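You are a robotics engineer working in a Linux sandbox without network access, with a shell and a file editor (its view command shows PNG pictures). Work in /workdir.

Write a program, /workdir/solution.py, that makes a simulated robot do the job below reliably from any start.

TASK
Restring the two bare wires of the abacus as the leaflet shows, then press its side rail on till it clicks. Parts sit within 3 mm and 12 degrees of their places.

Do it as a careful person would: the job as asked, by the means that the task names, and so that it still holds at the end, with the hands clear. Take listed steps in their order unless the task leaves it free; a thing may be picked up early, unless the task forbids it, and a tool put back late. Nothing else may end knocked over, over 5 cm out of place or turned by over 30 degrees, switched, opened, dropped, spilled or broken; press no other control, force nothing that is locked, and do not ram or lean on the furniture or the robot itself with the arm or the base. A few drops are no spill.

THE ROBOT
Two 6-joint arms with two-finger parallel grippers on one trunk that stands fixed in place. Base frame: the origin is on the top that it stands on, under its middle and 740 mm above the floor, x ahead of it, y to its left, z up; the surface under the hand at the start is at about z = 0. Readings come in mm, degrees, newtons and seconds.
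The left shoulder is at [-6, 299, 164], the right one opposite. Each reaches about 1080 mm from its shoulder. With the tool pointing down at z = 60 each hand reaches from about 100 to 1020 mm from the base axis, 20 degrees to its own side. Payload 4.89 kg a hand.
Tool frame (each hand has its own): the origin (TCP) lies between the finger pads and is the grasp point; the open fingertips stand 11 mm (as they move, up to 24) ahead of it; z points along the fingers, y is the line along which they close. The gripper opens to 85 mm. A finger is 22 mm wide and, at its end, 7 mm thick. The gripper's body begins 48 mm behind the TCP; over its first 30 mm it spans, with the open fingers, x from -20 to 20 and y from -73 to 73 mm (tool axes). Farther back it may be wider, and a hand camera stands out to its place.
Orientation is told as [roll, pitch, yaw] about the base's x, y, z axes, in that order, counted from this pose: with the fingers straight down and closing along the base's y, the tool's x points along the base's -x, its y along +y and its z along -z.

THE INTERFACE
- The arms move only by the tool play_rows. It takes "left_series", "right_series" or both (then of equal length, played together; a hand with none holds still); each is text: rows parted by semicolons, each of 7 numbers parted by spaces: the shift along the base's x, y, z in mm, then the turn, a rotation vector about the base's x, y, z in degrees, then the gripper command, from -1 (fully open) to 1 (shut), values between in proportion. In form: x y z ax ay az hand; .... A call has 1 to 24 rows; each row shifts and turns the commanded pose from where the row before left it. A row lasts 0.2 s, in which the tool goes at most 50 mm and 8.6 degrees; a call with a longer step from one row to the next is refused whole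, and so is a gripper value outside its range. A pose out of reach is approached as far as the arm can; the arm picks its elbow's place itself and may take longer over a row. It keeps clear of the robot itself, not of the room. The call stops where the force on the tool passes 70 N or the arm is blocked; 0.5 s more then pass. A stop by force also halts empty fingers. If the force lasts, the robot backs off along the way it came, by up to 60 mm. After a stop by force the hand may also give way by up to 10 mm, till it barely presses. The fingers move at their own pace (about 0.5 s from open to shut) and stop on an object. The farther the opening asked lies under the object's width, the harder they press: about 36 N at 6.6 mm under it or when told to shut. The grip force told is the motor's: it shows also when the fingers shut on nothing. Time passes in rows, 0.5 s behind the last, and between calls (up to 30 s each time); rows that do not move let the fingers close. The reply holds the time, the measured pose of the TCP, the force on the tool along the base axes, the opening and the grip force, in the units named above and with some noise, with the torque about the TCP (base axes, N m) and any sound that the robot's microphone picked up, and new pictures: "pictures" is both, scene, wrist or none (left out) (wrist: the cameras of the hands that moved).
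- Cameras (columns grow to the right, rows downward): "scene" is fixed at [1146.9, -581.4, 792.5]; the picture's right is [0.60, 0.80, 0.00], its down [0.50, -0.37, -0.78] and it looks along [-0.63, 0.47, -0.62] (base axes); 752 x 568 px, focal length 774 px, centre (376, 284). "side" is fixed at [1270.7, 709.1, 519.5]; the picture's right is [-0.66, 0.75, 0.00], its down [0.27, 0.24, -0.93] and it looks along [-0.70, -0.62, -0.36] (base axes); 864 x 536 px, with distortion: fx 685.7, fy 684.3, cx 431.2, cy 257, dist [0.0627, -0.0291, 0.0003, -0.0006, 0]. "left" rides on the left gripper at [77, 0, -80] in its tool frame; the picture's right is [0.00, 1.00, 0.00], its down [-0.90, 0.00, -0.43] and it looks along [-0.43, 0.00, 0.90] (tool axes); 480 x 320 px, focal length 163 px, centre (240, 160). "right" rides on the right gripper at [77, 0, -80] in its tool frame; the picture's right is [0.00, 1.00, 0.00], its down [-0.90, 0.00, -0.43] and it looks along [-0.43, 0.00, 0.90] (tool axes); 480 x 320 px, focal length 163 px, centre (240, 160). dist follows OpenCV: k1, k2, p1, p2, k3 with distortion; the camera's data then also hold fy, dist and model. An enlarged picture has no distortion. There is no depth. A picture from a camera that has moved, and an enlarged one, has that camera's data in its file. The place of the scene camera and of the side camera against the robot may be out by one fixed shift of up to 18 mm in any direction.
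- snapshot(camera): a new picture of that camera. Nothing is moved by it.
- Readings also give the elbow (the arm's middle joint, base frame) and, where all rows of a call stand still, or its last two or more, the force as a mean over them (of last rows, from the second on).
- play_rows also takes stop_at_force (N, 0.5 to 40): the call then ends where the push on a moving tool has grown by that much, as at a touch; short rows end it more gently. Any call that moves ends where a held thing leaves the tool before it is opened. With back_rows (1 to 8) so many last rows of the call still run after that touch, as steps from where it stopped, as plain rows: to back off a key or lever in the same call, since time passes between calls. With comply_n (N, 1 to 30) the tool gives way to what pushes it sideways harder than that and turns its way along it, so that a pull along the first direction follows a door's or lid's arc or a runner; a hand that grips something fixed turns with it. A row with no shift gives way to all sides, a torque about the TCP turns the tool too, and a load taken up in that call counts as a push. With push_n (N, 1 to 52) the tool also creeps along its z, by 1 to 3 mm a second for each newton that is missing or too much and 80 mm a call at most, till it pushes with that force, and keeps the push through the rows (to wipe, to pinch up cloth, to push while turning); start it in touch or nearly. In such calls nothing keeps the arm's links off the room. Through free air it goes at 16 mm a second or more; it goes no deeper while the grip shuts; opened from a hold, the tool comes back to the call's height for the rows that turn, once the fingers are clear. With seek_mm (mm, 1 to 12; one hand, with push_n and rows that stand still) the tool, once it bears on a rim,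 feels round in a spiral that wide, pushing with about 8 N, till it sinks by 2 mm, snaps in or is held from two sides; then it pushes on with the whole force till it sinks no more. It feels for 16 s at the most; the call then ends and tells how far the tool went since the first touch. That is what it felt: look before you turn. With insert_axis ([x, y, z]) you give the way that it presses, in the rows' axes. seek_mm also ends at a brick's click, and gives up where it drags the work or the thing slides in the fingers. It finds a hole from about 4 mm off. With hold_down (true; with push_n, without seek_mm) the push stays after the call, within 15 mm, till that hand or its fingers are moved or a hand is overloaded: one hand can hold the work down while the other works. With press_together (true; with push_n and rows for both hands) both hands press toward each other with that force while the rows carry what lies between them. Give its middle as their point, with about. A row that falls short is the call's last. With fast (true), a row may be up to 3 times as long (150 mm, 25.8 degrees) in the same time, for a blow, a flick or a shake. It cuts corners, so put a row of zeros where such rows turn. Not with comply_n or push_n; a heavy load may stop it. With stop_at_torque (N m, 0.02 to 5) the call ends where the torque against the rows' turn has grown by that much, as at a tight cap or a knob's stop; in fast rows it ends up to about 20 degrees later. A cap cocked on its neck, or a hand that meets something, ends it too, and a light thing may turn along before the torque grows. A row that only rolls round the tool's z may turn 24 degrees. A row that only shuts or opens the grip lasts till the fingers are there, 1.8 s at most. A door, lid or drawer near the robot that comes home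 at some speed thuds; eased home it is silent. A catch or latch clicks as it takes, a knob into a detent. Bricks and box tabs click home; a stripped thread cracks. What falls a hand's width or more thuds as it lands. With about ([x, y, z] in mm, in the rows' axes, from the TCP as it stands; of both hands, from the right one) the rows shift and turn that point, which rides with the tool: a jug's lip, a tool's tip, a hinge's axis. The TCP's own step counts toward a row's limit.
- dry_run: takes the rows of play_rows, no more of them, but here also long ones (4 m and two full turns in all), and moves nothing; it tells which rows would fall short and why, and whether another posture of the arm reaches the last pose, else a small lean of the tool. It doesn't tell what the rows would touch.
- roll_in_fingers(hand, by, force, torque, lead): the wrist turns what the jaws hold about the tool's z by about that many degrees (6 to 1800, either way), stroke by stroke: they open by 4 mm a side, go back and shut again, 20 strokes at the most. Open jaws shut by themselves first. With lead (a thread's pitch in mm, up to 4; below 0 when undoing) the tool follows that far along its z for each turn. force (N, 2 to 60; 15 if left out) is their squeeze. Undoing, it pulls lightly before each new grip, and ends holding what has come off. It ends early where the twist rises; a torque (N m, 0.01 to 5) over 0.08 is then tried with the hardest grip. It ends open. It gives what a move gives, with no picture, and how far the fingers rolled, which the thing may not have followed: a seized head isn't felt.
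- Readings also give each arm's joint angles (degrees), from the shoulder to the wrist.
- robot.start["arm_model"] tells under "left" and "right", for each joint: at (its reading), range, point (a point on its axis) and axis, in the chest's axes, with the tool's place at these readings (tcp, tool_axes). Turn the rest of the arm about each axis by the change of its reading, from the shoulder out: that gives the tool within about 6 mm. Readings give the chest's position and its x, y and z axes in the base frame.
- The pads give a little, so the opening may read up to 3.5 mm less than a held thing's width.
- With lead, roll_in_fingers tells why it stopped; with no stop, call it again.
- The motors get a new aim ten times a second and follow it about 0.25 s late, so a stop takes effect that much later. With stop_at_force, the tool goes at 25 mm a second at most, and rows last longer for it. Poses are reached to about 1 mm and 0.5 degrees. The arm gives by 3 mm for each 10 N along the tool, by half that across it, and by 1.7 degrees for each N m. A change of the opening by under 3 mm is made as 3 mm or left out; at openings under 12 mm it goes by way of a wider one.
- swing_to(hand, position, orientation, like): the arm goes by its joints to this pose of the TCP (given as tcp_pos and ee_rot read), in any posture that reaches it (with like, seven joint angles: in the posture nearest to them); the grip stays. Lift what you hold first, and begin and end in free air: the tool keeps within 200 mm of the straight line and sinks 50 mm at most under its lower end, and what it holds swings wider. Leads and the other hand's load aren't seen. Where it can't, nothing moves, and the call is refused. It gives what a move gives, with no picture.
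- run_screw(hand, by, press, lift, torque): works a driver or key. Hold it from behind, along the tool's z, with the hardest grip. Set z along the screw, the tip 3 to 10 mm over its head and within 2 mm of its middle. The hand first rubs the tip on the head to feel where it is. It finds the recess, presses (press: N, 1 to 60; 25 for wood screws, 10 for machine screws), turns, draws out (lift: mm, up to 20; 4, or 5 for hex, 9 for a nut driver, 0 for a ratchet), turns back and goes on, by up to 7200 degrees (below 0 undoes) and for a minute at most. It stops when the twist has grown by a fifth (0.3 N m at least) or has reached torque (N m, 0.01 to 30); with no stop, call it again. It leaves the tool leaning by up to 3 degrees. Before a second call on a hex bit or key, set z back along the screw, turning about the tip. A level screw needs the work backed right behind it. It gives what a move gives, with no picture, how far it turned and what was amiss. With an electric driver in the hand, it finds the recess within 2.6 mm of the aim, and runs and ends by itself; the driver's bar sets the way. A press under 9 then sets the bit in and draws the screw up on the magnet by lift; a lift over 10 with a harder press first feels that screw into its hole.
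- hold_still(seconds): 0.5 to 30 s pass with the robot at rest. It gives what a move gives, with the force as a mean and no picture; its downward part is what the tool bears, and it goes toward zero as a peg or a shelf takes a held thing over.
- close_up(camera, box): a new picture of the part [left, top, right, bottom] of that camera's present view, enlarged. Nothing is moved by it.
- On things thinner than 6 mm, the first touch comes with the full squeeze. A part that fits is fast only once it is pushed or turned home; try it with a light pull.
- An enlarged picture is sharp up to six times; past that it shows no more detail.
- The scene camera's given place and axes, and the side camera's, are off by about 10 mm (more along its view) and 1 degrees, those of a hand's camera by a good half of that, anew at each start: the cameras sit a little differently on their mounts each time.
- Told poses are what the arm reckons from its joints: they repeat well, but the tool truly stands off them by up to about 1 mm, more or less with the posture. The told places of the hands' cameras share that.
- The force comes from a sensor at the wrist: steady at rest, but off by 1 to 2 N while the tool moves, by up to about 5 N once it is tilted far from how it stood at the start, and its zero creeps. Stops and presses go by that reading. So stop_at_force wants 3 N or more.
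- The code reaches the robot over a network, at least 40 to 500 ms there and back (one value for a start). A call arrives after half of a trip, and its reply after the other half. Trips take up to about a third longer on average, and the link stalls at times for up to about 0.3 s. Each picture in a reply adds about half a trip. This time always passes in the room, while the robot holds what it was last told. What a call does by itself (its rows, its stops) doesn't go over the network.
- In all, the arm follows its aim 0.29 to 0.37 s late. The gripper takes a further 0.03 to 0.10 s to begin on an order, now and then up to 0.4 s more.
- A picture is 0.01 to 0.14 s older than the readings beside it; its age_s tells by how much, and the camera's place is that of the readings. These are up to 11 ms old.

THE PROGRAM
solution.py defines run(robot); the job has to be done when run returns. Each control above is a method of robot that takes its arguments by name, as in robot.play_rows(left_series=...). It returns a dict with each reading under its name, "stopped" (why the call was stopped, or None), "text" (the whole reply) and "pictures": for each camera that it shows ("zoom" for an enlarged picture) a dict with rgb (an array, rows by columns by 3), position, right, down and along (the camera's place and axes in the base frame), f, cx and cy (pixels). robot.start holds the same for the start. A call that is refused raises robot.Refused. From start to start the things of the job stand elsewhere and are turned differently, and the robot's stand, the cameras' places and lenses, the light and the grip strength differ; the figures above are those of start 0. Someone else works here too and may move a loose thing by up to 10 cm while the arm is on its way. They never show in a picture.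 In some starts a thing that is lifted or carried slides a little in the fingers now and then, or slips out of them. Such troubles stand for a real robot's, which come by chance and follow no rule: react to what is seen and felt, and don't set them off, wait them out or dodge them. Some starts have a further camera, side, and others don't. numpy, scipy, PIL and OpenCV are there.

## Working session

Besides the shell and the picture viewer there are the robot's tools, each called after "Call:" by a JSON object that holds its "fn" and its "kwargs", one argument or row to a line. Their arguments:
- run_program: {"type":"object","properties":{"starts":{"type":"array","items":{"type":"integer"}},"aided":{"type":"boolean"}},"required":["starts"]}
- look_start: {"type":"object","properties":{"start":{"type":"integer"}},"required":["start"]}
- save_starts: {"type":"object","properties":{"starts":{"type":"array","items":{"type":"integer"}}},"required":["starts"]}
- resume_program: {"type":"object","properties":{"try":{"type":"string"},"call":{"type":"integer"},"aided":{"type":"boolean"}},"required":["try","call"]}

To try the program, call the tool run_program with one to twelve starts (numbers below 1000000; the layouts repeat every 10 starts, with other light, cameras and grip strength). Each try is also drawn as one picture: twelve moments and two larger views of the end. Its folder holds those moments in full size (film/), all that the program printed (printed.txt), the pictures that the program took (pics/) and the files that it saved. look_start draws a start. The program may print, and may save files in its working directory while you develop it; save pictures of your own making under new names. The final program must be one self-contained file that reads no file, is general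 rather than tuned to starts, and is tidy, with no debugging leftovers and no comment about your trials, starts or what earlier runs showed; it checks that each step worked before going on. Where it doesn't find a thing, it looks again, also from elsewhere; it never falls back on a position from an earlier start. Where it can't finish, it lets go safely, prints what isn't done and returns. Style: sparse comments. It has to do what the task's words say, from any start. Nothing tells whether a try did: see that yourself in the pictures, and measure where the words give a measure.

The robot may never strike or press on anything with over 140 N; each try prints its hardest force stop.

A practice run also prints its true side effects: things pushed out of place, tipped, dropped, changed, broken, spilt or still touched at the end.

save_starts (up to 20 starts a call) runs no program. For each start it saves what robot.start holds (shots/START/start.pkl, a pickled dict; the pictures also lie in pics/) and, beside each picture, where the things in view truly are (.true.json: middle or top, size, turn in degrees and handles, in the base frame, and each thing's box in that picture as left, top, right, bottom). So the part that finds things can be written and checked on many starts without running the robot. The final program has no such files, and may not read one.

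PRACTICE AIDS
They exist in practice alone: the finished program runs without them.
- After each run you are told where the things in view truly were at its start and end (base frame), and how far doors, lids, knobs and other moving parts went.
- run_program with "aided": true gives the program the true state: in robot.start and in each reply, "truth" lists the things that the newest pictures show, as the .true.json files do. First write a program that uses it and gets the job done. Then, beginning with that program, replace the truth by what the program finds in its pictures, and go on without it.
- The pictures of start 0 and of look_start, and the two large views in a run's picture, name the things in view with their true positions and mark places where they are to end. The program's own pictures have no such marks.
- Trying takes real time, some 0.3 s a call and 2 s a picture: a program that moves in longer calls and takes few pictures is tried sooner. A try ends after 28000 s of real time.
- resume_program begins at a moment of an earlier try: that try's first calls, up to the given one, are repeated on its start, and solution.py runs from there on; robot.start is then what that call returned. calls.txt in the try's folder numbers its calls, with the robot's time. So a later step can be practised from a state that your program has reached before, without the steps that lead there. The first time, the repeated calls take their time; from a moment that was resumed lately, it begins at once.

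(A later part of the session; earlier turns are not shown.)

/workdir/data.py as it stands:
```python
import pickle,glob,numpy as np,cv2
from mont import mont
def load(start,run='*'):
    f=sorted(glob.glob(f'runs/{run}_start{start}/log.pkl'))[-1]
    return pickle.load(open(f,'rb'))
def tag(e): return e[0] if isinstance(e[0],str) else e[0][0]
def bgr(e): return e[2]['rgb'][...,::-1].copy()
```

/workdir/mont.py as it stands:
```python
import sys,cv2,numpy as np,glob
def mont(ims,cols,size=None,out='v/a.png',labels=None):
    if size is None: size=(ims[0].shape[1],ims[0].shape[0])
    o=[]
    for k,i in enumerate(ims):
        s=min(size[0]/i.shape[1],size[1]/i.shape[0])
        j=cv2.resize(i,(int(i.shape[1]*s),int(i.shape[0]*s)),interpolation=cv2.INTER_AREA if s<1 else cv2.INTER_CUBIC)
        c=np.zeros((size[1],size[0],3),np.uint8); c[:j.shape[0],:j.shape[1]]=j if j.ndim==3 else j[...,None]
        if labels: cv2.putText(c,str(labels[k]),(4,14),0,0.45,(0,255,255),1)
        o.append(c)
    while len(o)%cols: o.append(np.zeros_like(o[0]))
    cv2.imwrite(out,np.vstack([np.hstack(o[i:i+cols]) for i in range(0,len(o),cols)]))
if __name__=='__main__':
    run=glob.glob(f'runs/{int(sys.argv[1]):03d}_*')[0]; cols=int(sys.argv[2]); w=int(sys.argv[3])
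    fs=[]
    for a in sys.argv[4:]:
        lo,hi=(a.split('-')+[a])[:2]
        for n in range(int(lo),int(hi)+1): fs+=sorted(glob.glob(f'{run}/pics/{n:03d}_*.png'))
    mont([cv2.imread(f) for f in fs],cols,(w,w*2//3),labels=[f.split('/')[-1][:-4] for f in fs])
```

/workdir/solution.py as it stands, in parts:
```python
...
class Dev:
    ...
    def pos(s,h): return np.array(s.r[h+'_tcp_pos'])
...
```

View /workdir/v/a.png

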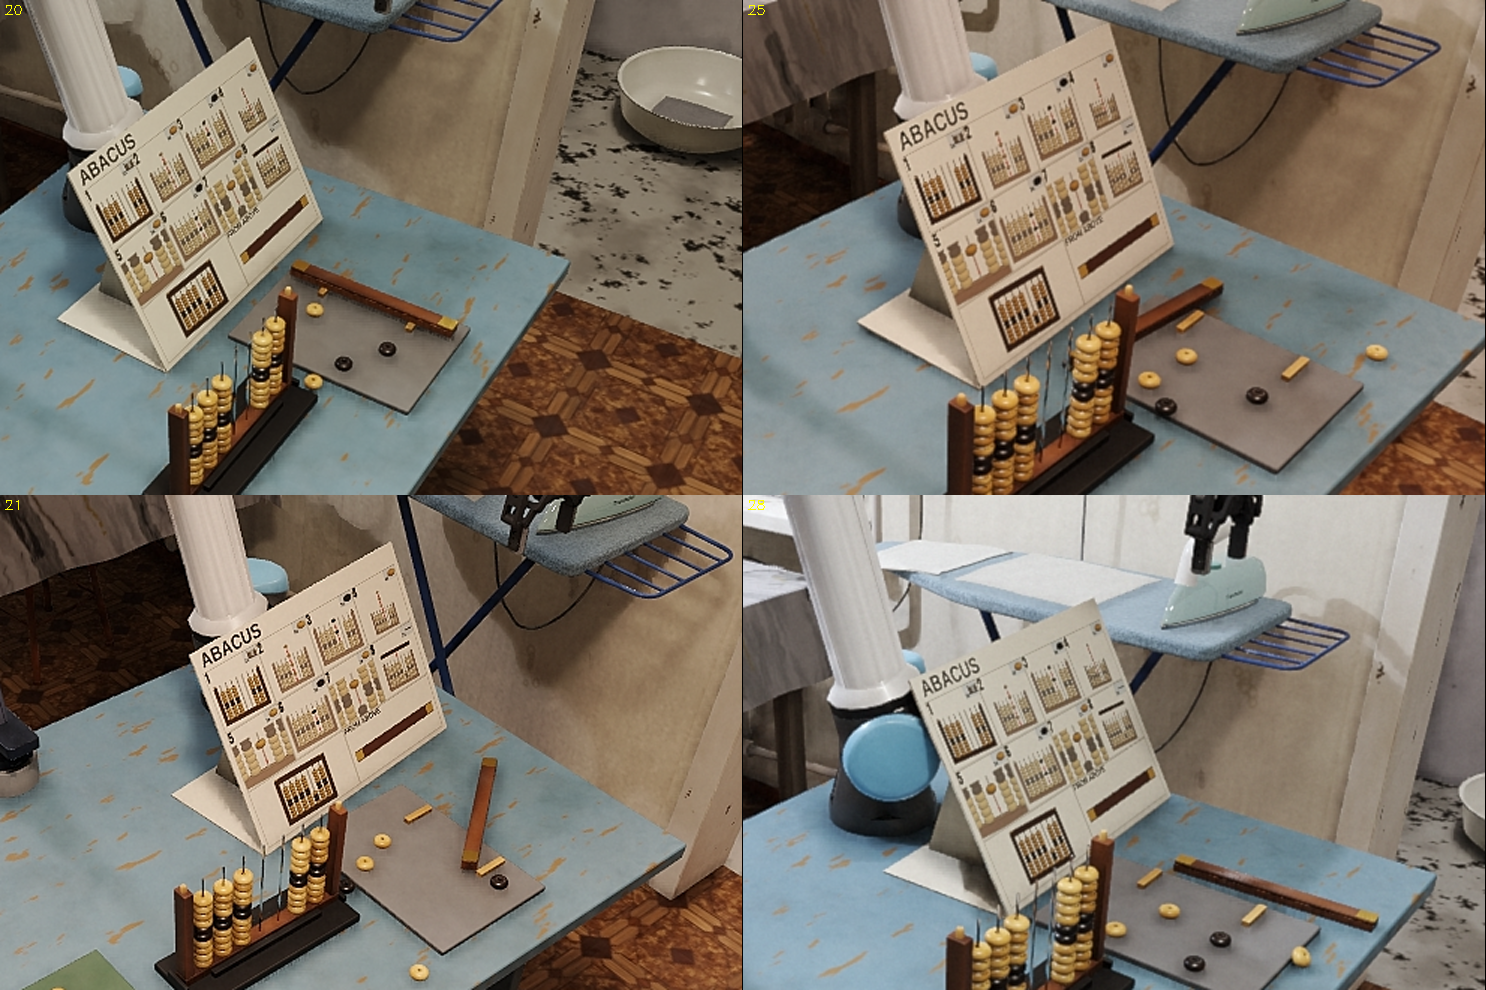

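View /workdir/runs/007_start25/film.png

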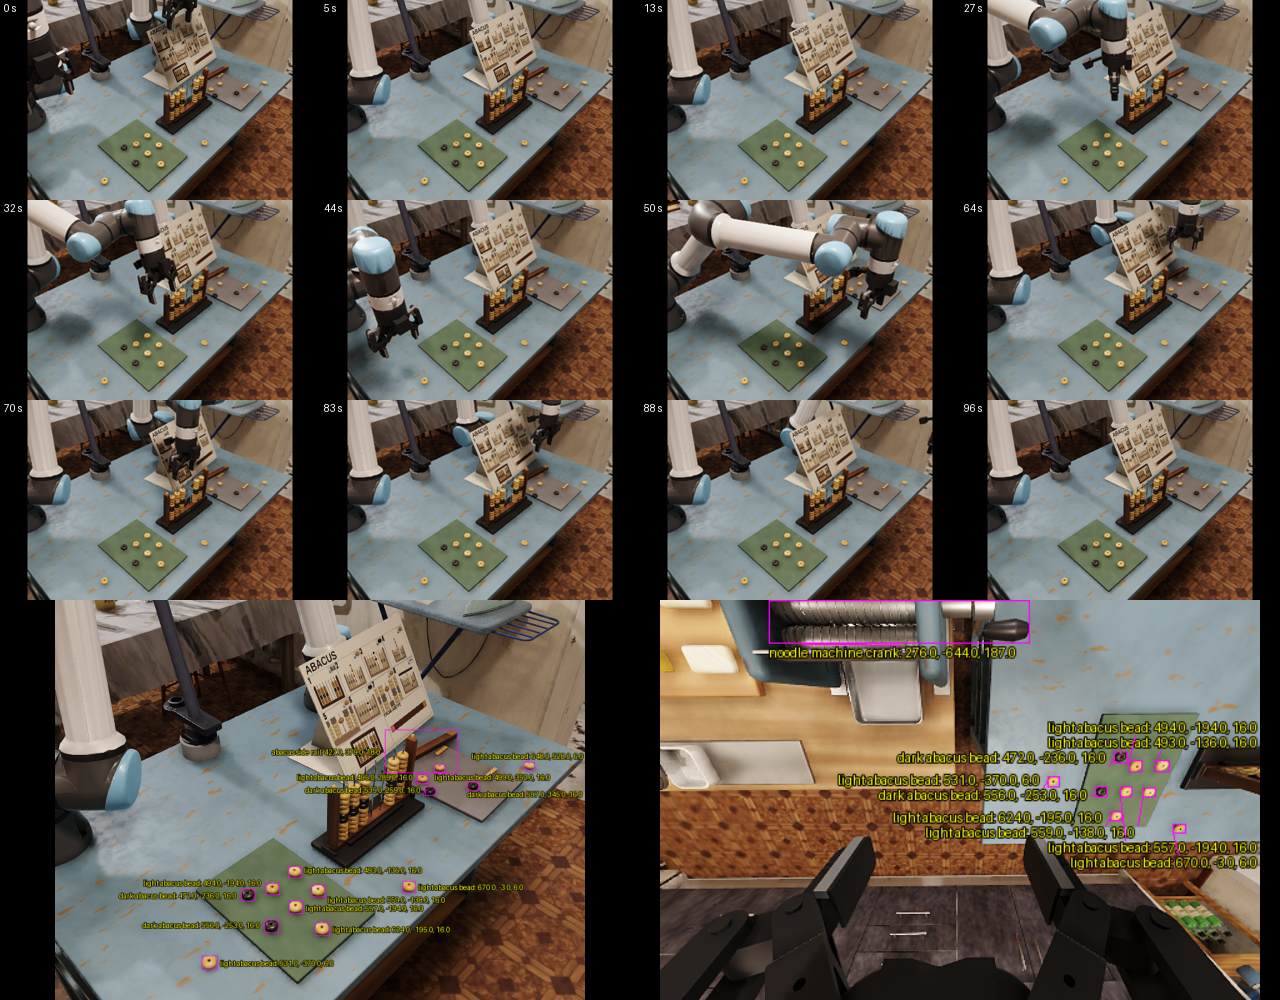

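```bash
cd /workdir; mkdir -p src; cat > src/10_geom.py <<'E'
"""Restrings the two bare wires of the abacus and presses its side rail on.

Lengths are in mm and angles in degrees, in the base frame unless said otherwise.
"""
import itertools
import math

import cv2
import numpy as np
from scipy import ndimage
from scipy.optimize import least_squares
from scipy.spatial.transform import Rotation

UP = np.array([0.0, 0.0, 1.0])
TOOL_DOWN = np.diag([-1.0, 1.0, -1.0])
CAMERA_AT = np.array([77.0, 0.0, -80.0])
CAMERA_AXES = np.array([[0.0, -0.9023, -0.4311], [1.0, 0.0, 0.0], [0.0, -0.4311, 0.9023]])


def vec(*values):
    return np.array(values, float)


def unit(v):
    return v / np.maximum(np.linalg.norm(v, axis=-1, keepdims=True), 1e-9)


def norm(v):
    return np.linalg.norm(v, axis=-1)


def turn(rotvec):
    return cv2.Rodrigues(np.radians(np.asarray(rotvec, float)))[0]


def rotvec_of(matrix):
    return Rotation.from_matrix(matrix).as_rotvec(degrees=True)


def spin(yaw):
    return turn(UP * yaw)


def tool_axes(yaw, pitch=0.0):
    return spin(yaw) @ turn([0, pitch, 0]) @ TOOL_DOWN


def heading(v):
    return math.degrees(math.atan2(v[1], v[0]))


def wrap(angle, period=360.0):
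    return (angle + period / 2) % period - period / 2


def angle_between(a, b):
    return math.degrees(math.acos(np.clip(unit(a) @ unit(b), -1, 1)))


def grid(*ranges):
    return np.stack(np.meshgrid(*ranges, indexing="ij"), -1).reshape(-1, len(ranges)).astype(float)


class View:
    """A picture with its camera; mount corrects the camera's told turn and place."""

    def __init__(self, picture, mount=None):
        self.rgb = np.asarray(picture["rgb"], np.float32)
        self.f = float(picture["f"])
        self.centre = vec(picture["cx"], picture["cy"])
        self.told_pos = np.asarray(picture["position"], float)
        axes = np.column_stack([picture["right"], picture["down"], picture["along"]])
        self.told_axes = Rotation.from_matrix(axes).as_matrix()
        self.tool_axes = self.told_axes @ CAMERA_AXES.T
        self.tool_pos = self.told_pos - self.tool_axes @ CAMERA_AT
        self.correct(np.zeros(6) if mount is None else mount)

    def correct(self, mount):
        self.axes = self.told_axes @ turn(mount[:3])
        self.pos = self.told_pos + self.told_axes @ mount[3:]

    def project(self, points):
        local = (np.asarray(points, float) - self.pos) @ self.axes
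        return self.centre - 0.5 + self.f * local[..., :2] / np.maximum(local[..., 2:], 1e-3)

    def rays(self, pixels):
        flat = (np.asarray(pixels, float) + 0.5 - self.centre) / self.f
        return unit(np.concatenate([flat, np.ones_like(flat[..., :1])], -1) @ self.axes.T)

    def on_level(self, pixels, z):
        rays = self.rays(pixels)
        return self.pos + rays * ((z - self.pos[2]) / np.minimum(rays[..., 2:], -1e-3))

    def sample(self, pixels, image=None):
        """Picture values at the pixels, NaN outside the picture."""
        image = self.rgb if image is None else image
        flat = np.clip(pixels.reshape(-1, 2), -9, 9999).astype(np.float32)
        flat = np.pad(flat, ((0, -len(flat) % 1024), (0, 0))).reshape(-1, 1024, 2)
        values = cv2.remap(image, flat, None, cv2.INTER_LINEAR, borderValue=(np.nan,) * 4)
        values = values.reshape((-1,) + image.shape[2:])[:pixels.size // 2]
        return values.reshape(pixels.shape[:-1] + image.shape[2:])

    def colours(self, points, image=None):
        return self.sample(self.project(points), image)


def calibrate(views):
    """The hand camera's mount error, from features matched between whole pictures."""
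    sift = cv2.SIFT_create(contrastThreshold=0.015)
    found = []
    for view in views:
        grey = cv2.cvtColor(view.rgb, cv2.COLOR_RGB2GRAY) + 0.5 * (view.rgb[..., 2] - view.rgb[..., 0])
        grey = cv2.normalize(grey, None, 0, 255, cv2.NORM_MINMAX).astype(np.uint8)
        mask = np.zeros(grey.shape, np.uint8)
        mask[4:185, 4:-4] = 255
        keys, descriptors = sift.detectAndCompute(grey, mask)
        # OpenCV's SIFT reports its keypoints a quarter pixel too far right and down.
        found.append((np.array([k.pt for k in keys]) - 0.25, descriptors))
    pairs = []
    for i, j in itertools.combinations(range(len(views)), 2):
        if min(len(found[i][0]), len(found[j][0])) < 3:
            continue
        matches = cv2.BFMatcher().knnMatch(found[i][1], found[j][1], k=2)
        good = [m for m, second in matches if m.distance < 0.75 * second.distance]
        if good and norm(views[i].told_pos - views[j].told_pos) > 20:
            pairs.append((views[i], views[j], found[i][0][[m.queryIdx for m in good]],
                          found[j][0][[m.trainIdx for m in good]]))

    def misses(mount):
        for view in views:
            view.correct(mount)
        out = []
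        for a, b, pixels_a, pixels_b in pairs:
            base = unit(b.pos - a.pos)
            across_a, across_b = np.cross(base, a.rays(pixels_a)), np.cross(base, b.rays(pixels_b))
            gap = np.sum(across_a * b.rays(pixels_b), -1)
            out.append(a.f * gap / np.hypot(norm(across_a), norm(across_b)))
        return np.concatenate(out)

    mount = np.zeros(6)
    if not pairs:
        return mount, 0
    prior = vec(0.1, 0.1, 0.1, 0.02, 0.02, 0.02)
    for scale in (2.0, 0.7, 0.25):
        mount = least_squares(lambda m: np.append(misses(m), m * prior), mount,
                              loss="cauchy", f_scale=scale).x
    return mount, int(np.sum(np.abs(misses(mount)) < 0.4))
E
cat > build.py <<'E'
import glob,sys
s='\n\n'.join(open(f).read().strip('\n')+'\n' for f in sorted(glob.glob('src/*.py')))
open('lib.py','w').write(s)
if len(sys.argv)>1:
    open('solution.py','w').write(s+''.join('\n\n'+open(f).read() for f in sys.argv[1:] if f!='final'))
E
python3 build.py; cat > t_cal.py <<'E'
from data import *
from lib import *
import time
np.set_printoptions(precision=2,suppress=True,linewidth=150)
M={}
for s in range(20,30):
    L=load(s)
    for h in ('left','right'):
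        t=time.time()
        vs=[View(e[2]) for e in L if tag(e)=='cal' and e[1]==h]
        m,n=calibrate(vs)
        vs=[View(e[2]) for e in L if tag(e) in('cal','survey') and e[1]==h]
        m2,n2=calibrate(vs)
        M[s,h]=m2
        print(s,h,m,n,m2-m,n2,round(time.time()-t,1))
pickle.dump(M,open('mounts.pkl','wb'))
E
python3 t_cal.py
```

```text
20 left [-0.2  -0.24 -0.67 -1.57 -1.12 -6.61] 303 [ 0.   -0.15  0.37  0.48 -0.69  0.07] 594 1.2
20 right [ 0.43 -0.12 -0.09  2.3  -1.62  0.94] 208 [-0.21  0.08 -0.26 -0.25 -1.7  -0.04] 560 0.9
21 left [ 0.2  -0.32 -0.55 -1.03  5.91  3.74] 276 [-0.22 -0.16  0.39  0.46 -2.07  0.01] 549 1.2
21 right [ 0.31 -0.39 -0.72 -0.    9.14  3.49] 191 [-0.08 -0.05  0.15  0.2  -0.65 -0.13] 524 0.9
22 left [-0.77  0.09  0.68  5.39 -5.03  6.71] 248 [ 0.28 -0.38 -0.82  3.65  1.51 -0.48] 661 1.3
22 right [ 0.16  0.18 -0.88  1.14 -1.75 -6.04] 268 [ 0.1  -0.02  0.06  0.11  0.07 -0.21] 636 1.0
23 left [-0.12  0.58  0.75  2.33  0.93  8.65] 227 [ 0.29  0.04 -0.13 -0.2   1.73 -0.46] 585 1.0
23 right [ 0.41 -0.43 -0.6   0.08  3.93  6.16] 183 [ 0.16 -0.15  0.39  0.47  1.21  0.04] 442 0.9
24 left [ 0.67  0.02  0.34  1.48 -9.78 16.45] 263 [-0.1   0.05 -0.13 -0.13 -0.15  0.05] 575 0.9
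24 right [  0.53   0.57  -0.07   0.77   3.69 -10.27] 213 [-0.19 -0.03  0.1   0.25 -1.91 -0.34] 445 1.0
25 left [ 0.14  0.37  0.19  2.51  0.84 -4.15] 326 [-0.15  0.01 -0.07  0.07 -0.74 -0.04] 661 0.8
25 right [-0.55  0.32  0.89  4.47  2.9   0.48] 203 [ 0.09  0.1  -0.22 -0.24 -0.3   0.06] 508 0.8
26 left [  0.22  -0.04  -0.41   1.22   0.92 -10.6 ] 388 [-0.11 -0.01  0.03  0.05 -0.85 -0.17] 816 0.9
26 right [ -0.3   -0.49  -0.25  -0.48   1.67 -13.05] 214 [ 0.22 -0.16  0.43  0.75  1.35 -0.11] 459 0.9
27 left [ 0.43 -0.3  -0.08  0.69  8.41 -0.18] 375 [-0.06  0.01  0.02 -0.   -0.03  0.34] 808 0.9
27 right [ 0.09  0.08 -0.37  0.18 -2.94  6.25] 200 [-0.13  0.04  0.46 -0.86 -0.7  -0.39] 434 0.9
28 left [ 0.43 -1.05 -0.55  0.57 -3.29  5.32] 295 [-0.15  0.05 -0.07 -0.18 -0.48  0.15] 608 0.9
28 right [-0.17 -0.41  0.3   1.76  2.7  -2.87] 173 [ 0.07  0.05 -0.14 -0.19  0.49  0.55] 451 0.9
29 left [-0.13  0.26  0.01  0.59 -6.83 -3.37] 276 [ 0.04 -0.06  0.15  0.22 -0.27 -0.08] 771 1.1
29 right [-0.88  0.54  0.25  0.61  2.5   6.65] 232 [ 0.05 -0.06  0.17  0.22  0.24 -0.12] 503 0.9
```

```bash
cd /workdir
cat > t_mos.py <<'E'
from data import *
from lib import *
import sys
M=pickle.load(open('mounts.pkl','rb'))
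s=int(sys.argv[1]); L=load(s)
xs=np.arange(280,760.); ys=np.arange(-560,720.)
def ortho(v,z):
    P=grid(xs,ys,[z]); uv=v.project(P); c=v.sample(uv); 
    return c.reshape(len(xs),len(ys),3)
vs=[View(e[2],M[s,e[1]]) for e in L if tag(e)=='surveyz']
st=np.array([ortho(v,10) for v in vs])
d=np.array([np.abs(ys-v.pos[1])[None,:]+np.where(np.isnan(a[...,0]),1e5,0) for v,a in zip(vs,st)])
im=np.take_along_axis(st,d.argmin(0)[None,...,None],0)[0]
im=np.nan_to_num(im).astype(np.uint8)[...,::-1].copy()
for x in range(300,760,50): cv2.line(im,(0,x-280),(8,x-280),(0,0,255)); cv2.putText(im,str(x),(10,x-276),0,.4,(0,0,255))
for y in range(-500,720,100): cv2.line(im,(y+560,0),(y+560,8),(0,0,255)); cv2.putText(im,str(y),(y+548,20),0,.4,(0,0,255))
cv2.imwrite('v/a.png',im)
sc=[e for e in L if tag(e)=='scene'][0]
cv2.imwrite('v/b.png',cv2.resize(bgr(sc)[0:330,280:700],None,fx=2.5,fy=2.5,interpolation=cv2.INTER_CUBIC))
E
python3 t_mos.py 20
```

```text
(no output)
```

View /workdir/v/a.png

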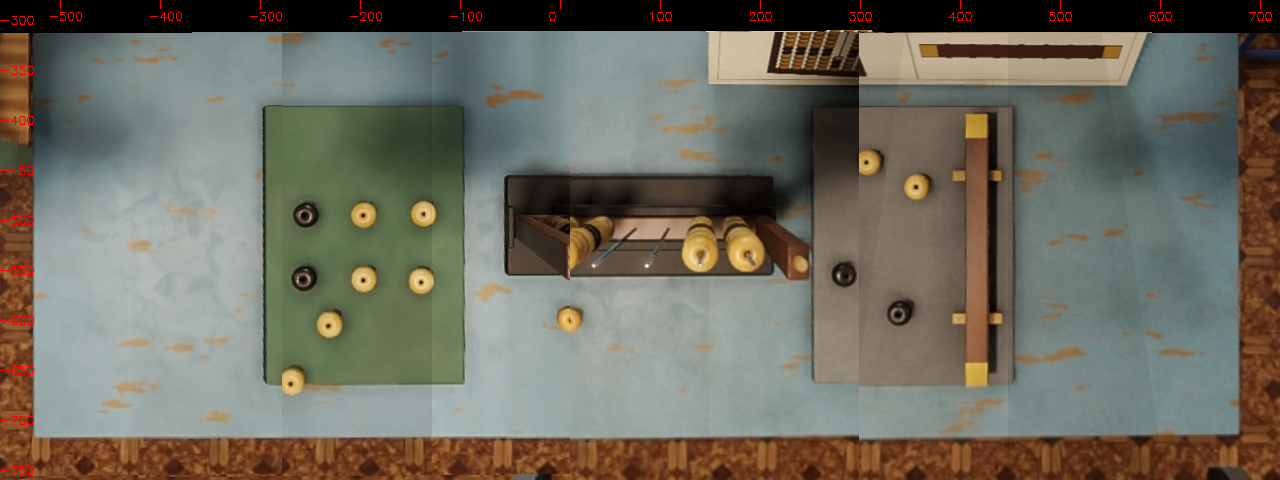

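```bash
cd /workdir; cat > t_leaf.py <<'E'
from data import *
from lib import *
np.set_printoptions(precision=1,suppress=True,linewidth=150)
L=load(20); sc=[e for e in L if tag(e)=='scene'][0]
v=View(sc[2])
c=lambda p:np.array(p)/1.5+[250,0]
px=np.array([c(p) for p in [(68,167),(247,38),(322,218),(167,370),(58,320),(408,414),(469,329),(570,262),(289,287),(178,406)]])
def res(p):
    v.correct(p[:6]); dx,h,bx=p[6:]
    P=np.array([[367-dx,148,h],[367-dx,568,h],[367,568,1],[367,148,1],[367-bx,148,1],[665,255,10],[665,455,10],[722,690,0],[505,200,183],[505,-40,183]])
    return np.append((v.project(P)-px).ravel(),p[:6]*[1,1,1,.1,.1,.05])
r=least_squares(res,[0]*6+[130,260,160],loss='soft_l1'); print(r.x,r.fun, np.hypot(r.x[6],r.x[7]),np.degrees(np.arctan2(r.x[6],r.x[7])))
E
python3 t_leaf.py
cat > src/20_edges.py <<'E'
def warmth(rgb):
    return np.log((rgb[..., 0] + 6) / (rgb[..., 2] + 6))


def redness(rgb):
    return np.log((rgb[..., 0] + 6) / (rgb[..., 1] + 6))


def brightness(rgb):
    return np.log(rgb.mean(-1) + 6)


def find_edges(view, points, normals, reach, cue):
    """Looks across an outline for its edge; cue scores the step from inner to outer colours."""
    pixels = view.project(points)
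    across = unit(normals @ view.axes[:, :2])
    along = across[:, ::-1] * [1, -1]
    offsets = np.arange(-reach - 1.5, reach + 1.51, 0.5)
    spots = pixels[:, None, None] + offsets[:, None, None] * across[:, None, None]
    profile = view.sample(spots + np.arange(-1.5, 2)[:, None] * along[:, None, None]).mean(2)
    profile = (profile[:, :-2] + 2 * profile[:, 1:-1] + profile[:, 2:]) / 4
    score = np.nan_to_num(cue(profile[:, :-2], profile[:, 2:]))
    offsets = offsets[2:-2]
    rows = np.arange(len(points))
    best = 1 + (score * np.exp(-0.4 * (offsets / reach) ** 2))[:, 1:-1].argmax(1)
    for _ in range(2):
        best = np.clip(best + score[rows[:, None], best[:, None] + [-1, 0, 1]].argmax(1) - 1, 1, len(offsets) - 2)
    before, peak, after = (score[rows, best + k] for k in (-1, 0, 1))
    shift = 0.25 * (after - before) / np.maximum(2 * peak - before - after, 1e-6)
    seen = np.isfinite(profile).all((1, 2))
    strength = np.where(seen & (peak >= before) & (peak >= after), np.maximum(peak, 0), 0)
    return pixels + (offsets[best] + np.clip(shift, -0.5, 0.5))[:, None] * across, across, strength, seen


def fit_outline(outlines, params, reaches, prior):
    """Fits params so that outlines(params), a list of (view, points, normals, cue), lies on picture edges.

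    Returns the params and, for each outline, the share of it that was found on an edge.
    """
    params = np.asarray(params, float)
    for reach in reaches:
        edges = [find_edges(view, points, normals, reach, cue) for view, points, normals, cue in outlines(params)]
        weights = [np.sqrt(np.clip(strength, 0, 1)) for _, _, strength, _ in edges]
        scale = max(0.35, reach / 5)

        def misses(p):
            return [np.sum((view.project(points) - pixels) * across, 1)
                    for (view, points, _, _), (pixels, across, _, _) in zip(outlines(p), edges)]

        def residuals(p):
            softened = [w * m / (1 + (m / scale) ** 2) ** 0.4 for w, m in zip(weights, misses(p))]
            return np.concatenate(softened + [prior(p) * scale])

        params = least_squares(residuals, params, diff_step=None, max_nfev=12, x_scale="jac").x
    shares = [np.sum((np.abs(m) < 1) & (strength > 0.25)) / max(seen.sum(), len(seen) / 3)
              for m, (_, _, strength, seen) in zip(misses(params), edges)]
    return params, np.array(shares)


def outline_strength(view, points, normals, cue, width=1.0):
    """The cue's mean over outlines, for many guesses at once (the last but one axis runs along an outline)."""
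    pixels, across = view.project(points), width * unit(normals @ view.axes[:, :2])
    score = np.nan_to_num(cue(view.sample(pixels - across), view.sample(pixels + across)))
    return np.clip(score / (2 * width), -0.3, 1).mean(-1)
E
cat > src/30_beads.py <<'E'
BEAD_RADIUS, BEAD_HALF = 12.0, 6.0
SHAPE = [0.0, 12.0, 6.0]


def light_bead_cue(inner, outer):
    step = inner - outer
    return (step[..., 0] - step[..., 2]) / 12


def dark_bead_cue(inner, outer):
    return (brightness(outer) - brightness(inner) + 3 * (redness(inner) - redness(outer))) / 0.25


BEAD_CUES = {"light": light_bead_cue, "dark": dark_bead_cue}


def bead_outline(view, centre, axis, angles):
    """Points of a bead's silhouette and their outward normals; angle 0 is to the picture's right."""
    core, radius, half = SHAPE
    sight = unit(centre - view.pos)
    right = unit(np.cross(view.axes[:, 1], sight))
    angles = np.radians(angles)[:, None]
    ring = np.cos(angles) * right + np.sin(angles) * np.cross(sight, right)
    normals = ring
    for _ in range(2):
        rise = normals @ axis
        flat = normals - rise[:, None] * axis
        extent = np.hypot((radius - core) * norm(flat), half * rise)[:, None]
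        rim = core * unit(flat) + ((radius - core) ** 2 * flat + half ** 2 * rise[:, None] * axis) / extent
        sine = np.sum(rim * normals, 1, keepdims=True) / norm(centre - view.pos)
        normals = ring * np.sqrt(1 - sine ** 2) - sine * sight
    return centre + rim, normals
E
python3 build.py; cat > t_shape.py <<'E'
from data import *
from lib import *
import lib
np.set_printoptions(precision=2,suppress=True,linewidth=150)
M=pickle.load(open('mounts.pkl','rb'))
A=np.arange(0,360,5.)
ims=[]
for s in range(20,30):
    L=[e for e in load(s) if tag(e)=='bead']
    for a,b in zip(L[::2],L[1::2]):
        t=a[0][1]
        if 'light' not in t['name'] or (not t['tilt'] and s not in(23,24)): continue
        vs=[View(e[2],M[s,e[1]]) for e in (a,b)]
        c=np.array(t['centre']); lib.SHAPE[:]=[2,12,6]
        ax0={90:vec(1,.1,0),57:vec(0,-.84,.54),44:vec(.7,0,.7),0:UP}[t['tilt']]
        def out(p):
            lib.SHAPE[:]=p[9:12]
            return [(v,*bead_outline(v,c+p[3*i:3*i+3],turn(p[6:9])@ax0,A),light_bead_cue) for i,v in enumerate(vs)]
        p0=np.array([0]*9+[2,12,6.])
        w=np.array([.05,.05,3]*2+[.05]*3+[5,5,5])
        p,sh=fit_outline(out,p0,(14,8,4),lambda p:(p-p0)*w)
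        w[9:]=.1
        p,sh=fit_outline(out,p,(3,2),lambda p:(p-p0)*w)
        print(s,c,t['tilt'],p,sh,angle_between(turn(p[6:9])@ax0,UP))
E
python3 t_shape.py
```

```text
[ -1.2   0.6  -0.8 -29.3 -12.   21.8 154.2 262.7 189.8] [-0.4  2.4  0.3 -2.8  0.5  1.2  1.7  2.6 -0.1  0.1 -1.3 -0.6  0.9 -0.2 -0.4  0.4 -0.2 -0.5 -0.4 -2.8 -1.2  0.6 -0.8 -2.9 -1.2  1.1] 304.6098067512612 30.42057221945287
23 [ 440. -541.    6.] 0 [-0.49  0.34  0.13  0.09  0.69 -0.13 -0.17 -2.42  0.01  1.99 12.32  5.79] [1. 1.] 2.4214811481160528
23 [ 619. -199.    6.] 0 [  0.4    0.27   0.01   0.57   0.49  -0.01 -11.77   6.53   0.01   4.51  12.29   8.81] [1. 1.] 13.461523398154137
23 [485. 172.  16.] 0 [ 0.4  -0.45  0.1   0.39 -0.1  -0.1  10.61 13.26  0.01  8.73 12.23  7.09] [1. 1.] 16.986784607070312
23 [486.  85.  16.] 0 [  0.35  -0.07   0.04   0.28  -0.09  -0.04 -11.75   8.98   0.02   0.27  12.3   11.36] [1. 1.] 14.785244899185525
23 [677. 154.  11.] 90 [ 0.11 -0.2   0.08  0.41 -0.14 -0.07  0.01 -0.03  1.41  4.68 12.31  6.43] [0.93 1.  ] 89.96451457648988
24 [ 417. -522.    6.] 0 [ 0.3  -0.34  0.16  0.61 -0.04 -0.17  1.14 -2.84  0.    1.95 12.3   5.69] [1. 1.] 3.060466111072011
24 [ 425. -186.    6.] 0 [ 0.13 -0.47  0.06  0.51 -0.23 -0.06 -6.67  0.45  0.01  3.18 12.3   8.57] [1. 1.] 6.681613114634225
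24 [504. 122.  16.] 0 [-0.25 -0.97  0.05 -0.21 -1.16 -0.05 -7.35  8.28  0.01  1.52 12.3  10.66] [1. 1.] 11.074438201289203
24 [547.  69.  11.] 57 [-0.3  -1.7   0.15 -0.06 -1.73 -0.15 -0.33 -2.36 -3.71  7.84 12.27  5.2 ] [1. 1.] 57.04627674769989
24 [680. -47.   6.] 0 [-0.39 -0.62  0.1  -0.12 -0.91 -0.1  -2.55  4.07 -0.01  2.85 12.23  7.86] [1. 1.] 4.802960398471313
28 [674. 425.  10.] 44 [ 1.04  0.34  0.09  0.72  0.37 -0.09 -1.96 -0.13  1.96  7.77 12.31  5.29] [1. 1.] 44.93862055402036
```

```bash
cd /workdir
python3 - <<'E'
from data import *
ims=[];lab=[]
for s in (21,22,26,29):
    L=[e for e in load(s) if tag(e)=='wires']
    for i in (0,2,7): ims.append(bgr(L[i])); lab.append(s)
mont(ims,3,(480,320),out='v/a.png',labels=lab)
E
```

```text
(no output)
```

View /workdir/v/a.png

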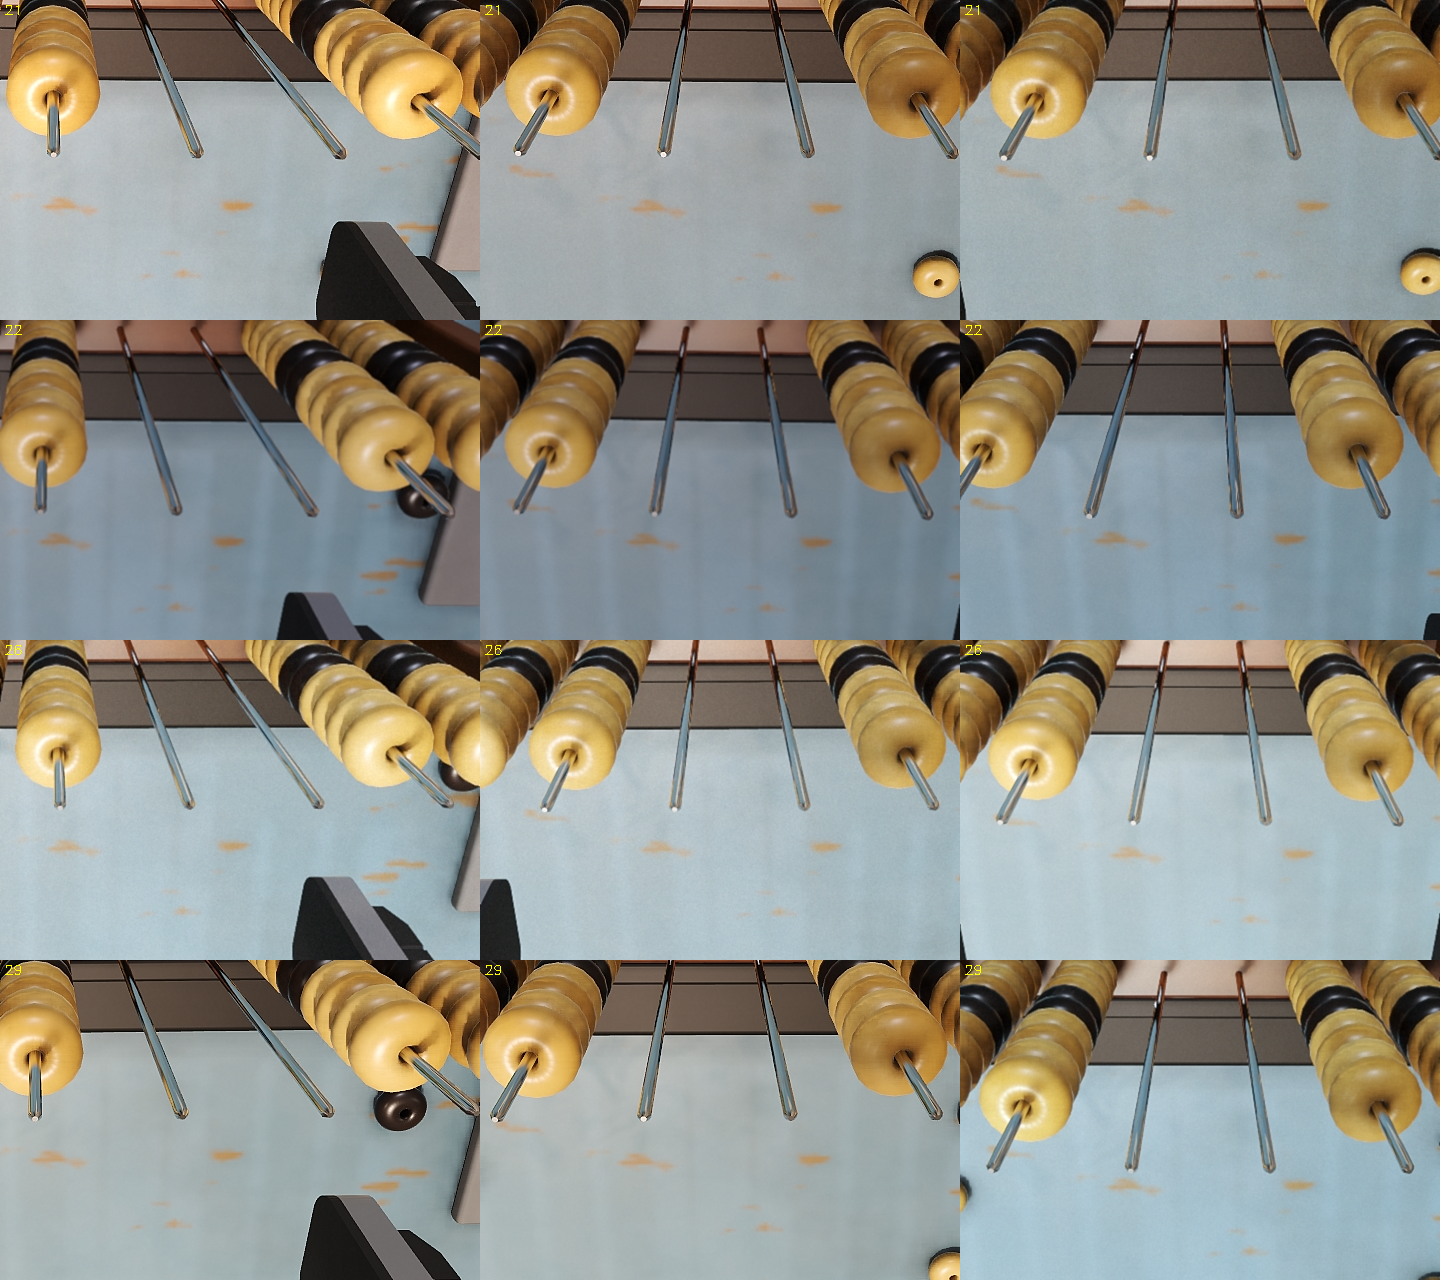

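```bash
cd /workdir; cat > probe.py <<'E'
def run(robot):
    np.set_printoptions(precision=2,suppress=True,linewidth=150)
    h='left'; r=robot.start
    cmd=np.array(r[h+'_tcp_pos']); g=[-1]
    def mv(d,n=1,hold=0,a=(0,0,0),pic=False,**kw):
        nonlocal cmd
        d=np.array(d,float); cmd=cmd+d
        rows=[' '.join('%.3f'%x for x in [*d/n,*np.array(a)/n,g[0]])]*n+['0 0 0 0 0 0 %f'%g[0]]*hold
        r=robot.play_rows(left_series=';'.join(rows),**kw)
        s=''
        if pic:
            v=View(robot.close_up(camera=h,box=[200,100,280,153])['pictures']['zoom']); s=v.tool_pos-cmd
        print(d,hold,'err',np.array(r[h+'_tcp_pos'])-cmd,s,r[h+'_ee_rot'],r['stopped'],r[h+'_width'],r['clock'])
        return r
    mv([50,100,-100],4,pic=True); mv([0,0,0]); mv([0,0,0])
    mv([0,-100,-50],4,hold=2,pic=True); mv([0,0,0])
    for d in ([.3,0,0],[0,.3,0],[-.5,0,0],[0,-.5,0],[1,1,0],[0,0,-5],[0,0,5],[-2,0,0],[0,2,0],[.2,.2,0],[10,0,0],[0,10,0],[0,0,10]): mv(d,pic=d[0]>0)
    mv([0,0,-20],7,stop_at_force=3); mv([0,0,20],1)
    mv([0,0,0],5,a=(0,0,40)); mv([0,0,0],5,a=(0,0,-40))
    for w in (40,36,32,28,24,12,0,30):
        g[0]=1-2*w/85; mv([0,0,0])
    print(robot.dry_run(left_series='100 0 0 0 0 0 -1;0 -600 0 0 0 170 -1'))
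    r=robot.hold_still(seconds=0.5); print(r['text'])
E
python3 build.py probe.py
```

```text
(no output)
```

Call:
{"fn": "run_program", "kwargs": {
  "starts": [1]
}}

```text
start 1: the program ran to its end; ended at 47 s after 38 calls; force stops 0; side effects: none; picture: runs/008_start1/film.png
truly, at the start (base frame, mm): light abacus bead middle [493.0, -136.0, 16.0], turned 90.0 degrees; light abacus bead middle [559.0, -138.0, 16.0], turned 90.0 degrees; light abacus bead middle [467.0, 336.0, 16.0], turned -73.0 degrees; light abacus bead middle [656.0, -369.0, 6.0], turned 69.0 degrees; dark abacus bead middle [494.0, -251.0, 16.0], turned 90.0 degrees; dark abacus bead middle [496.0, 242.0, 6.0], turned 170.0 degrees; light abacus bead middle [557.0, -194.0, 16.0], turned 90.0 degrees; light abacus bead middle [429.0, -182.0, 16.0], turned 16.0 degrees; light abacus bead middle [486.0, 285.0, 16.0], turned 90.0 degrees; light abacus bead middle [494.0, -194.0, 16.0], turned 90.0 degrees; light abacus bead middle [624.0, -195.0, 16.0], turned 90.0 degrees; dark abacus bead middle [624.0, 404.0, 16.0], turned -97.0 degrees; dark abacus bead middle [556.0, -253.0, 16.0], turned 90.0 degrees; light abacus bead middle [669.0, 209.0, 6.0], turned 3.0 degrees; abacus side rail middle [506.0, 493.0, 17.0], turned 126.0 degrees; open abacus frame middle [505.0, 80.0, 100.0], turned 90.0 degrees
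truly, at the end (base frame, mm): light abacus bead middle [493.0, -136.0, 16.0], turned 90.0 degrees; light abacus bead middle [559.0, -138.0, 16.0], turned 90.0 degrees; light abacus bead middle [467.0, 336.0, 16.0], turned -73.0 degrees; light abacus bead middle [656.0, -369.0, 6.0], turned 69.0 degrees; dark abacus bead middle [494.0, -251.0, 16.0], turned 90.0 degrees; dark abacus bead middle [496.0, 242.0, 6.0], turned 170.0 degrees; light abacus bead middle [557.0, -194.0, 16.0], turned 90.0 degrees; light abacus bead middle [429.0, -182.0, 16.0], turned 16.0 degrees; light abacus bead middle [486.0, 285.0, 16.0], turned 90.0 degrees; light abacus bead middle [494.0, -194.0, 16.0], turned 90.0 degrees; light abacus bead middle [624.0, -195.0, 16.0], turned 90.0 degrees; dark abacus bead middle [624.0, 404.0, 16.0], turned -97.0 degrees; dark abacus bead middle [556.0, -253.0, 16.0], turned 90.0 degrees; light abacus bead middle [669.0, 209.0, 6.0], turned 3.0 degrees; abacus side rail middle [506.0, 493.0, 17.0], turned 126.0 degrees; open abacus frame middle [505.0, 80.0, 100.0], turned 90.0 degrees
.  0. -5.] 0 err [ 0.  -0.3  0.3]  [0.0, 0.0, 0.0] None 85.2 16.8
[0. 0. 5.] 0 err [-0.2 -0.6  0.4]  [0.0, 0.0, 0.0] None 85.2 18.1
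[-2.  0.  0.] 0 err [-0.3 -0.2  0.1]  [0.0, 0.0, 0.0] None 85.2 19.2
[0. 2. 0.] 0 err [-0.4 -0.8  0.2]  [0.0, 0.0, 0.0] None 85.2 20.5
[0.2 0.2 0. ] 0 err [ 0.2 -0.   0. ] [ 0.89 -0.73  0.99] [0.0, 0.0, 0.0] None 85.2 21.7
[10.  0.  0.] 0 err [-0.6 -0.5  0.4] [ 0.46 -0.61  0.77] [0.0, 0.1, 0.0] None 85.2 23.4
[ 0. 10.  0.] 0 err [ 0.5 -0.6  0.2]  [-0.1, 0.0, 0.0] None 85.2 25.1
[ 0.  0. 10.] 0 err [-0.2 -0.3  0.1]  [0.0, 0.0, 0.0] None 85.2 26.3
[  0.   0. -20.] 0 err [ 0.  -0.4 -0.1]  [0.0, 0.0, 0.0] None 85.2 28.7
[ 0.  0. 20.] 0 err [-0.3 -0.6 -0.1]  [0.0, 0.0, 0.0] None 85.2 29.9
[0. 0. 0.] 0 err [-0.2 -0.6 -0.3]  [0.0, 0.0, 40.2] None 85.2 31.9
[0. 0. 0.] 0 err [-0.3 -0.6 -0.6]  [0.0, 0.0, 0.0] None 85.2 33.9
[0. 0. 0.] 0 err [-0.3 -0.7 -0.6]  [0.0, 0.0, 0.1] None 40.3 35.5
[0. 0. 0.] 0 err [-0.2 -0.8 -0.6]  [0.0, 0.0, 0.1] None 35.6 36.9
[0. 0. 0.] 0 err [-0.2 -0.8 -0.6]  [0.0, 0.0, 0.1] None 32.5 38.1
[0. 0. 0.] 0 err [-0.2 -0.8 -0.7]  [0.0, 0.1, 0.1] None 28.5 39.3
[0. 0. 0.] 0 err [-0.1 -0.8 -0.1]  [0.0, 0.1, 0.1] None 23.6 40.7
[0. 0. 0.] 0 err [-0.1 -0.8 -0.1]  [0.0, 0.1, 0.1] None 11.5 42.1
[0. 0. 0.] 0 err [-0.2 -0.8 -0.2]  [0.0, 0.1, 0.1] None 0.0 43.5
[0. 0. 0.] 0 err [-0.2 -0.8 -0.2]  [0.0, 0.1, 0.1] None 30.1 44.9
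{'stopped': None, 'text': 'left hand would fall short: row 2 (row 2: joint 3 at its end (1 is at the shoulder); short by 421.0 mm and 119.0 degrees; no clear posture reaches the last pose from here)', 'left hand would fall short': 'row 2 (row 2: joint 3 at its end (1 is at the shoulder); short by 421.0 mm and 119.0 degrees; no clear posture reaches the last pose from here)', 'pictures': {}}
clock: 46.6
left_tcp_pos: [619.5, 7.6, 185.8]
left_ee_rot: [0.0, 0.1, 0.1]
left_ft_force: [0.6, 0.4, -0.1]
left_mean force: [0.45, 0.22, -0.35]
left_moment: [-0.04, 0.09, -0.02]
left_width: 30.1
left_grip_force: 0.1
left_joint angles: [25.2, 28.9, 0.0, 77.1, 106.0, 90.0, 25.3]
left_elbow: [243.0, 326.1, 535.8]
right_tcp_pos: [515.4, -460.2, 323.7]
right_ee_rot: [0.0, 0.0, -0.2]
right_ft_force: [0.2, 0.3, -0.1]
right_mean force: [0.04, 0.22, -0.09]
right_moment: [-0.05, 0.02, 0.0]
right_width: 85.2
right_grip_force: 0.0
right_joint angles: [-22.1, -7.4, 0.0, 100.3, 92.9, 90.0, -21.9]
right_elbow: [12.1, -393.2, 586.1]
chest position: [0.0, 0.0, 163.8]
chest axes: [[1.0, 0.0, 0.0], [0.0, 1.0, 0.0], [0.0, 0.0, 1.0]]
```

```bash
cd /workdir; head -24 runs/008_start1/printed.txt
```

```text
[  50.  100. -100.] 0 err [-0.2 -0.6  0.1] [ 0.98 -0.75  0.48] [-0.1, 0.1, 0.0] None 85.2 1.7
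[0. 0. 0.] 0 err [ 0.  -0.5  0. ]  [0.0, 0.0, 0.0] None 85.2 3.4
[0. 0. 0.] 0 err [ 0.  -0.5  0. ]  [0.0, 0.0, 0.0] None 85.2 4.6
[   0. -100.  -50.] 2 err [ 0.2 -0.7  0.7] [ 1.   -1.06  1.2 ] [0.0, 0.0, 0.0] None 85.2 6.8
[0. 0. 0.] 0 err [ 0.2 -0.6  0.7]  [0.0, 0.0, 0.0] None 85.2 8.6
[0.3 0.  0. ] 0 err [-0.1 -0.6  0.7] [ 0.7  -1.05  1.2 ] [0.0, 0.0, 0.0] None 85.2 9.8
[0.  0.3 0. ] 0 err [-0.1 -0.9  0.7]  [0.0, 0.0, 0.0] None 85.2 11.5
[-0.5  0.   0. ] 0 err [ 0.4 -0.9  0.7]  [0.0, 0.0, 0.0] None 85.2 12.7
[ 0.  -0.5  0. ] 0 err [ 0.4 -0.4  0.7]  [0.0, 0.0, 0.0] None 85.2 13.9
[1. 1. 0.] 0 err [-0.1 -0.4  0.5] [ 0.8  -1.21  1.2 ] [0.0, 0.0, 0.0] None 85.2 15.1
[ 0.  0. -5.] 0 err [ 0.  -0.3  0.3]  [0.0, 0.0, 0.0] None 85.2 16.8
[0. 0. 5.] 0 err [-0.2 -0.6  0.4]  [0.0, 0.0, 0.0] None 85.2 18.1
[-2.  0.  0.] 0 err [-0.3 -0.2  0.1]  [0.0, 0.0, 0.0] None 85.2 19.2
[0. 2. 0.] 0 err [-0.4 -0.8  0.2]  [0.0, 0.0, 0.0] None 85.2 20.5
[0.2 0.2 0. ] 0 err [ 0.2 -0.   0. ] [ 0.89 -0.73  0.99] [0.0, 0.0, 0.0] None 85.2 21.7
[10.  0.  0.] 0 err [-0.6 -0.5  0.4] [ 0.46 -0.61  0.77] [0.0, 0.1, 0.0] None 85.2 23.4
[ 0. 10.  0.] 0 err [ 0.5 -0.6  0.2]  [-0.1, 0.0, 0.0] None 85.2 25.1
[ 0.  0. 10.] 0 err [-0.2 -0.3  0.1]  [0.0, 0.0, 0.0] None 85.2 26.3
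[  0.   0. -20.] 0 err [ 0.  -0.4 -0.1]  [0.0, 0.0, 0.0] None 85.2 28.7
[ 0.  0. 20.] 0 err [-0.3 -0.6 -0.1]  [0.0, 0.0, 0.0] None 85.2 29.9
[0. 0. 0.] 0 err [-0.2 -0.6 -0.3]  [0.0, 0.0, 40.2] None 85.2 31.9
[0. 0. 0.] 0 err [-0.3 -0.6 -0.6]  [0.0, 0.0, 0.0] None 85.2 33.9
[0. 0. 0.] 0 err [-0.3 -0.7 -0.6]  [0.0, 0.0, 0.1] None 40.3 35.5
[0. 0. 0.] 0 err [-0.2 -0.8 -0.6]  [0.0, 0.0, 0.1] None 35.6 36.9
```

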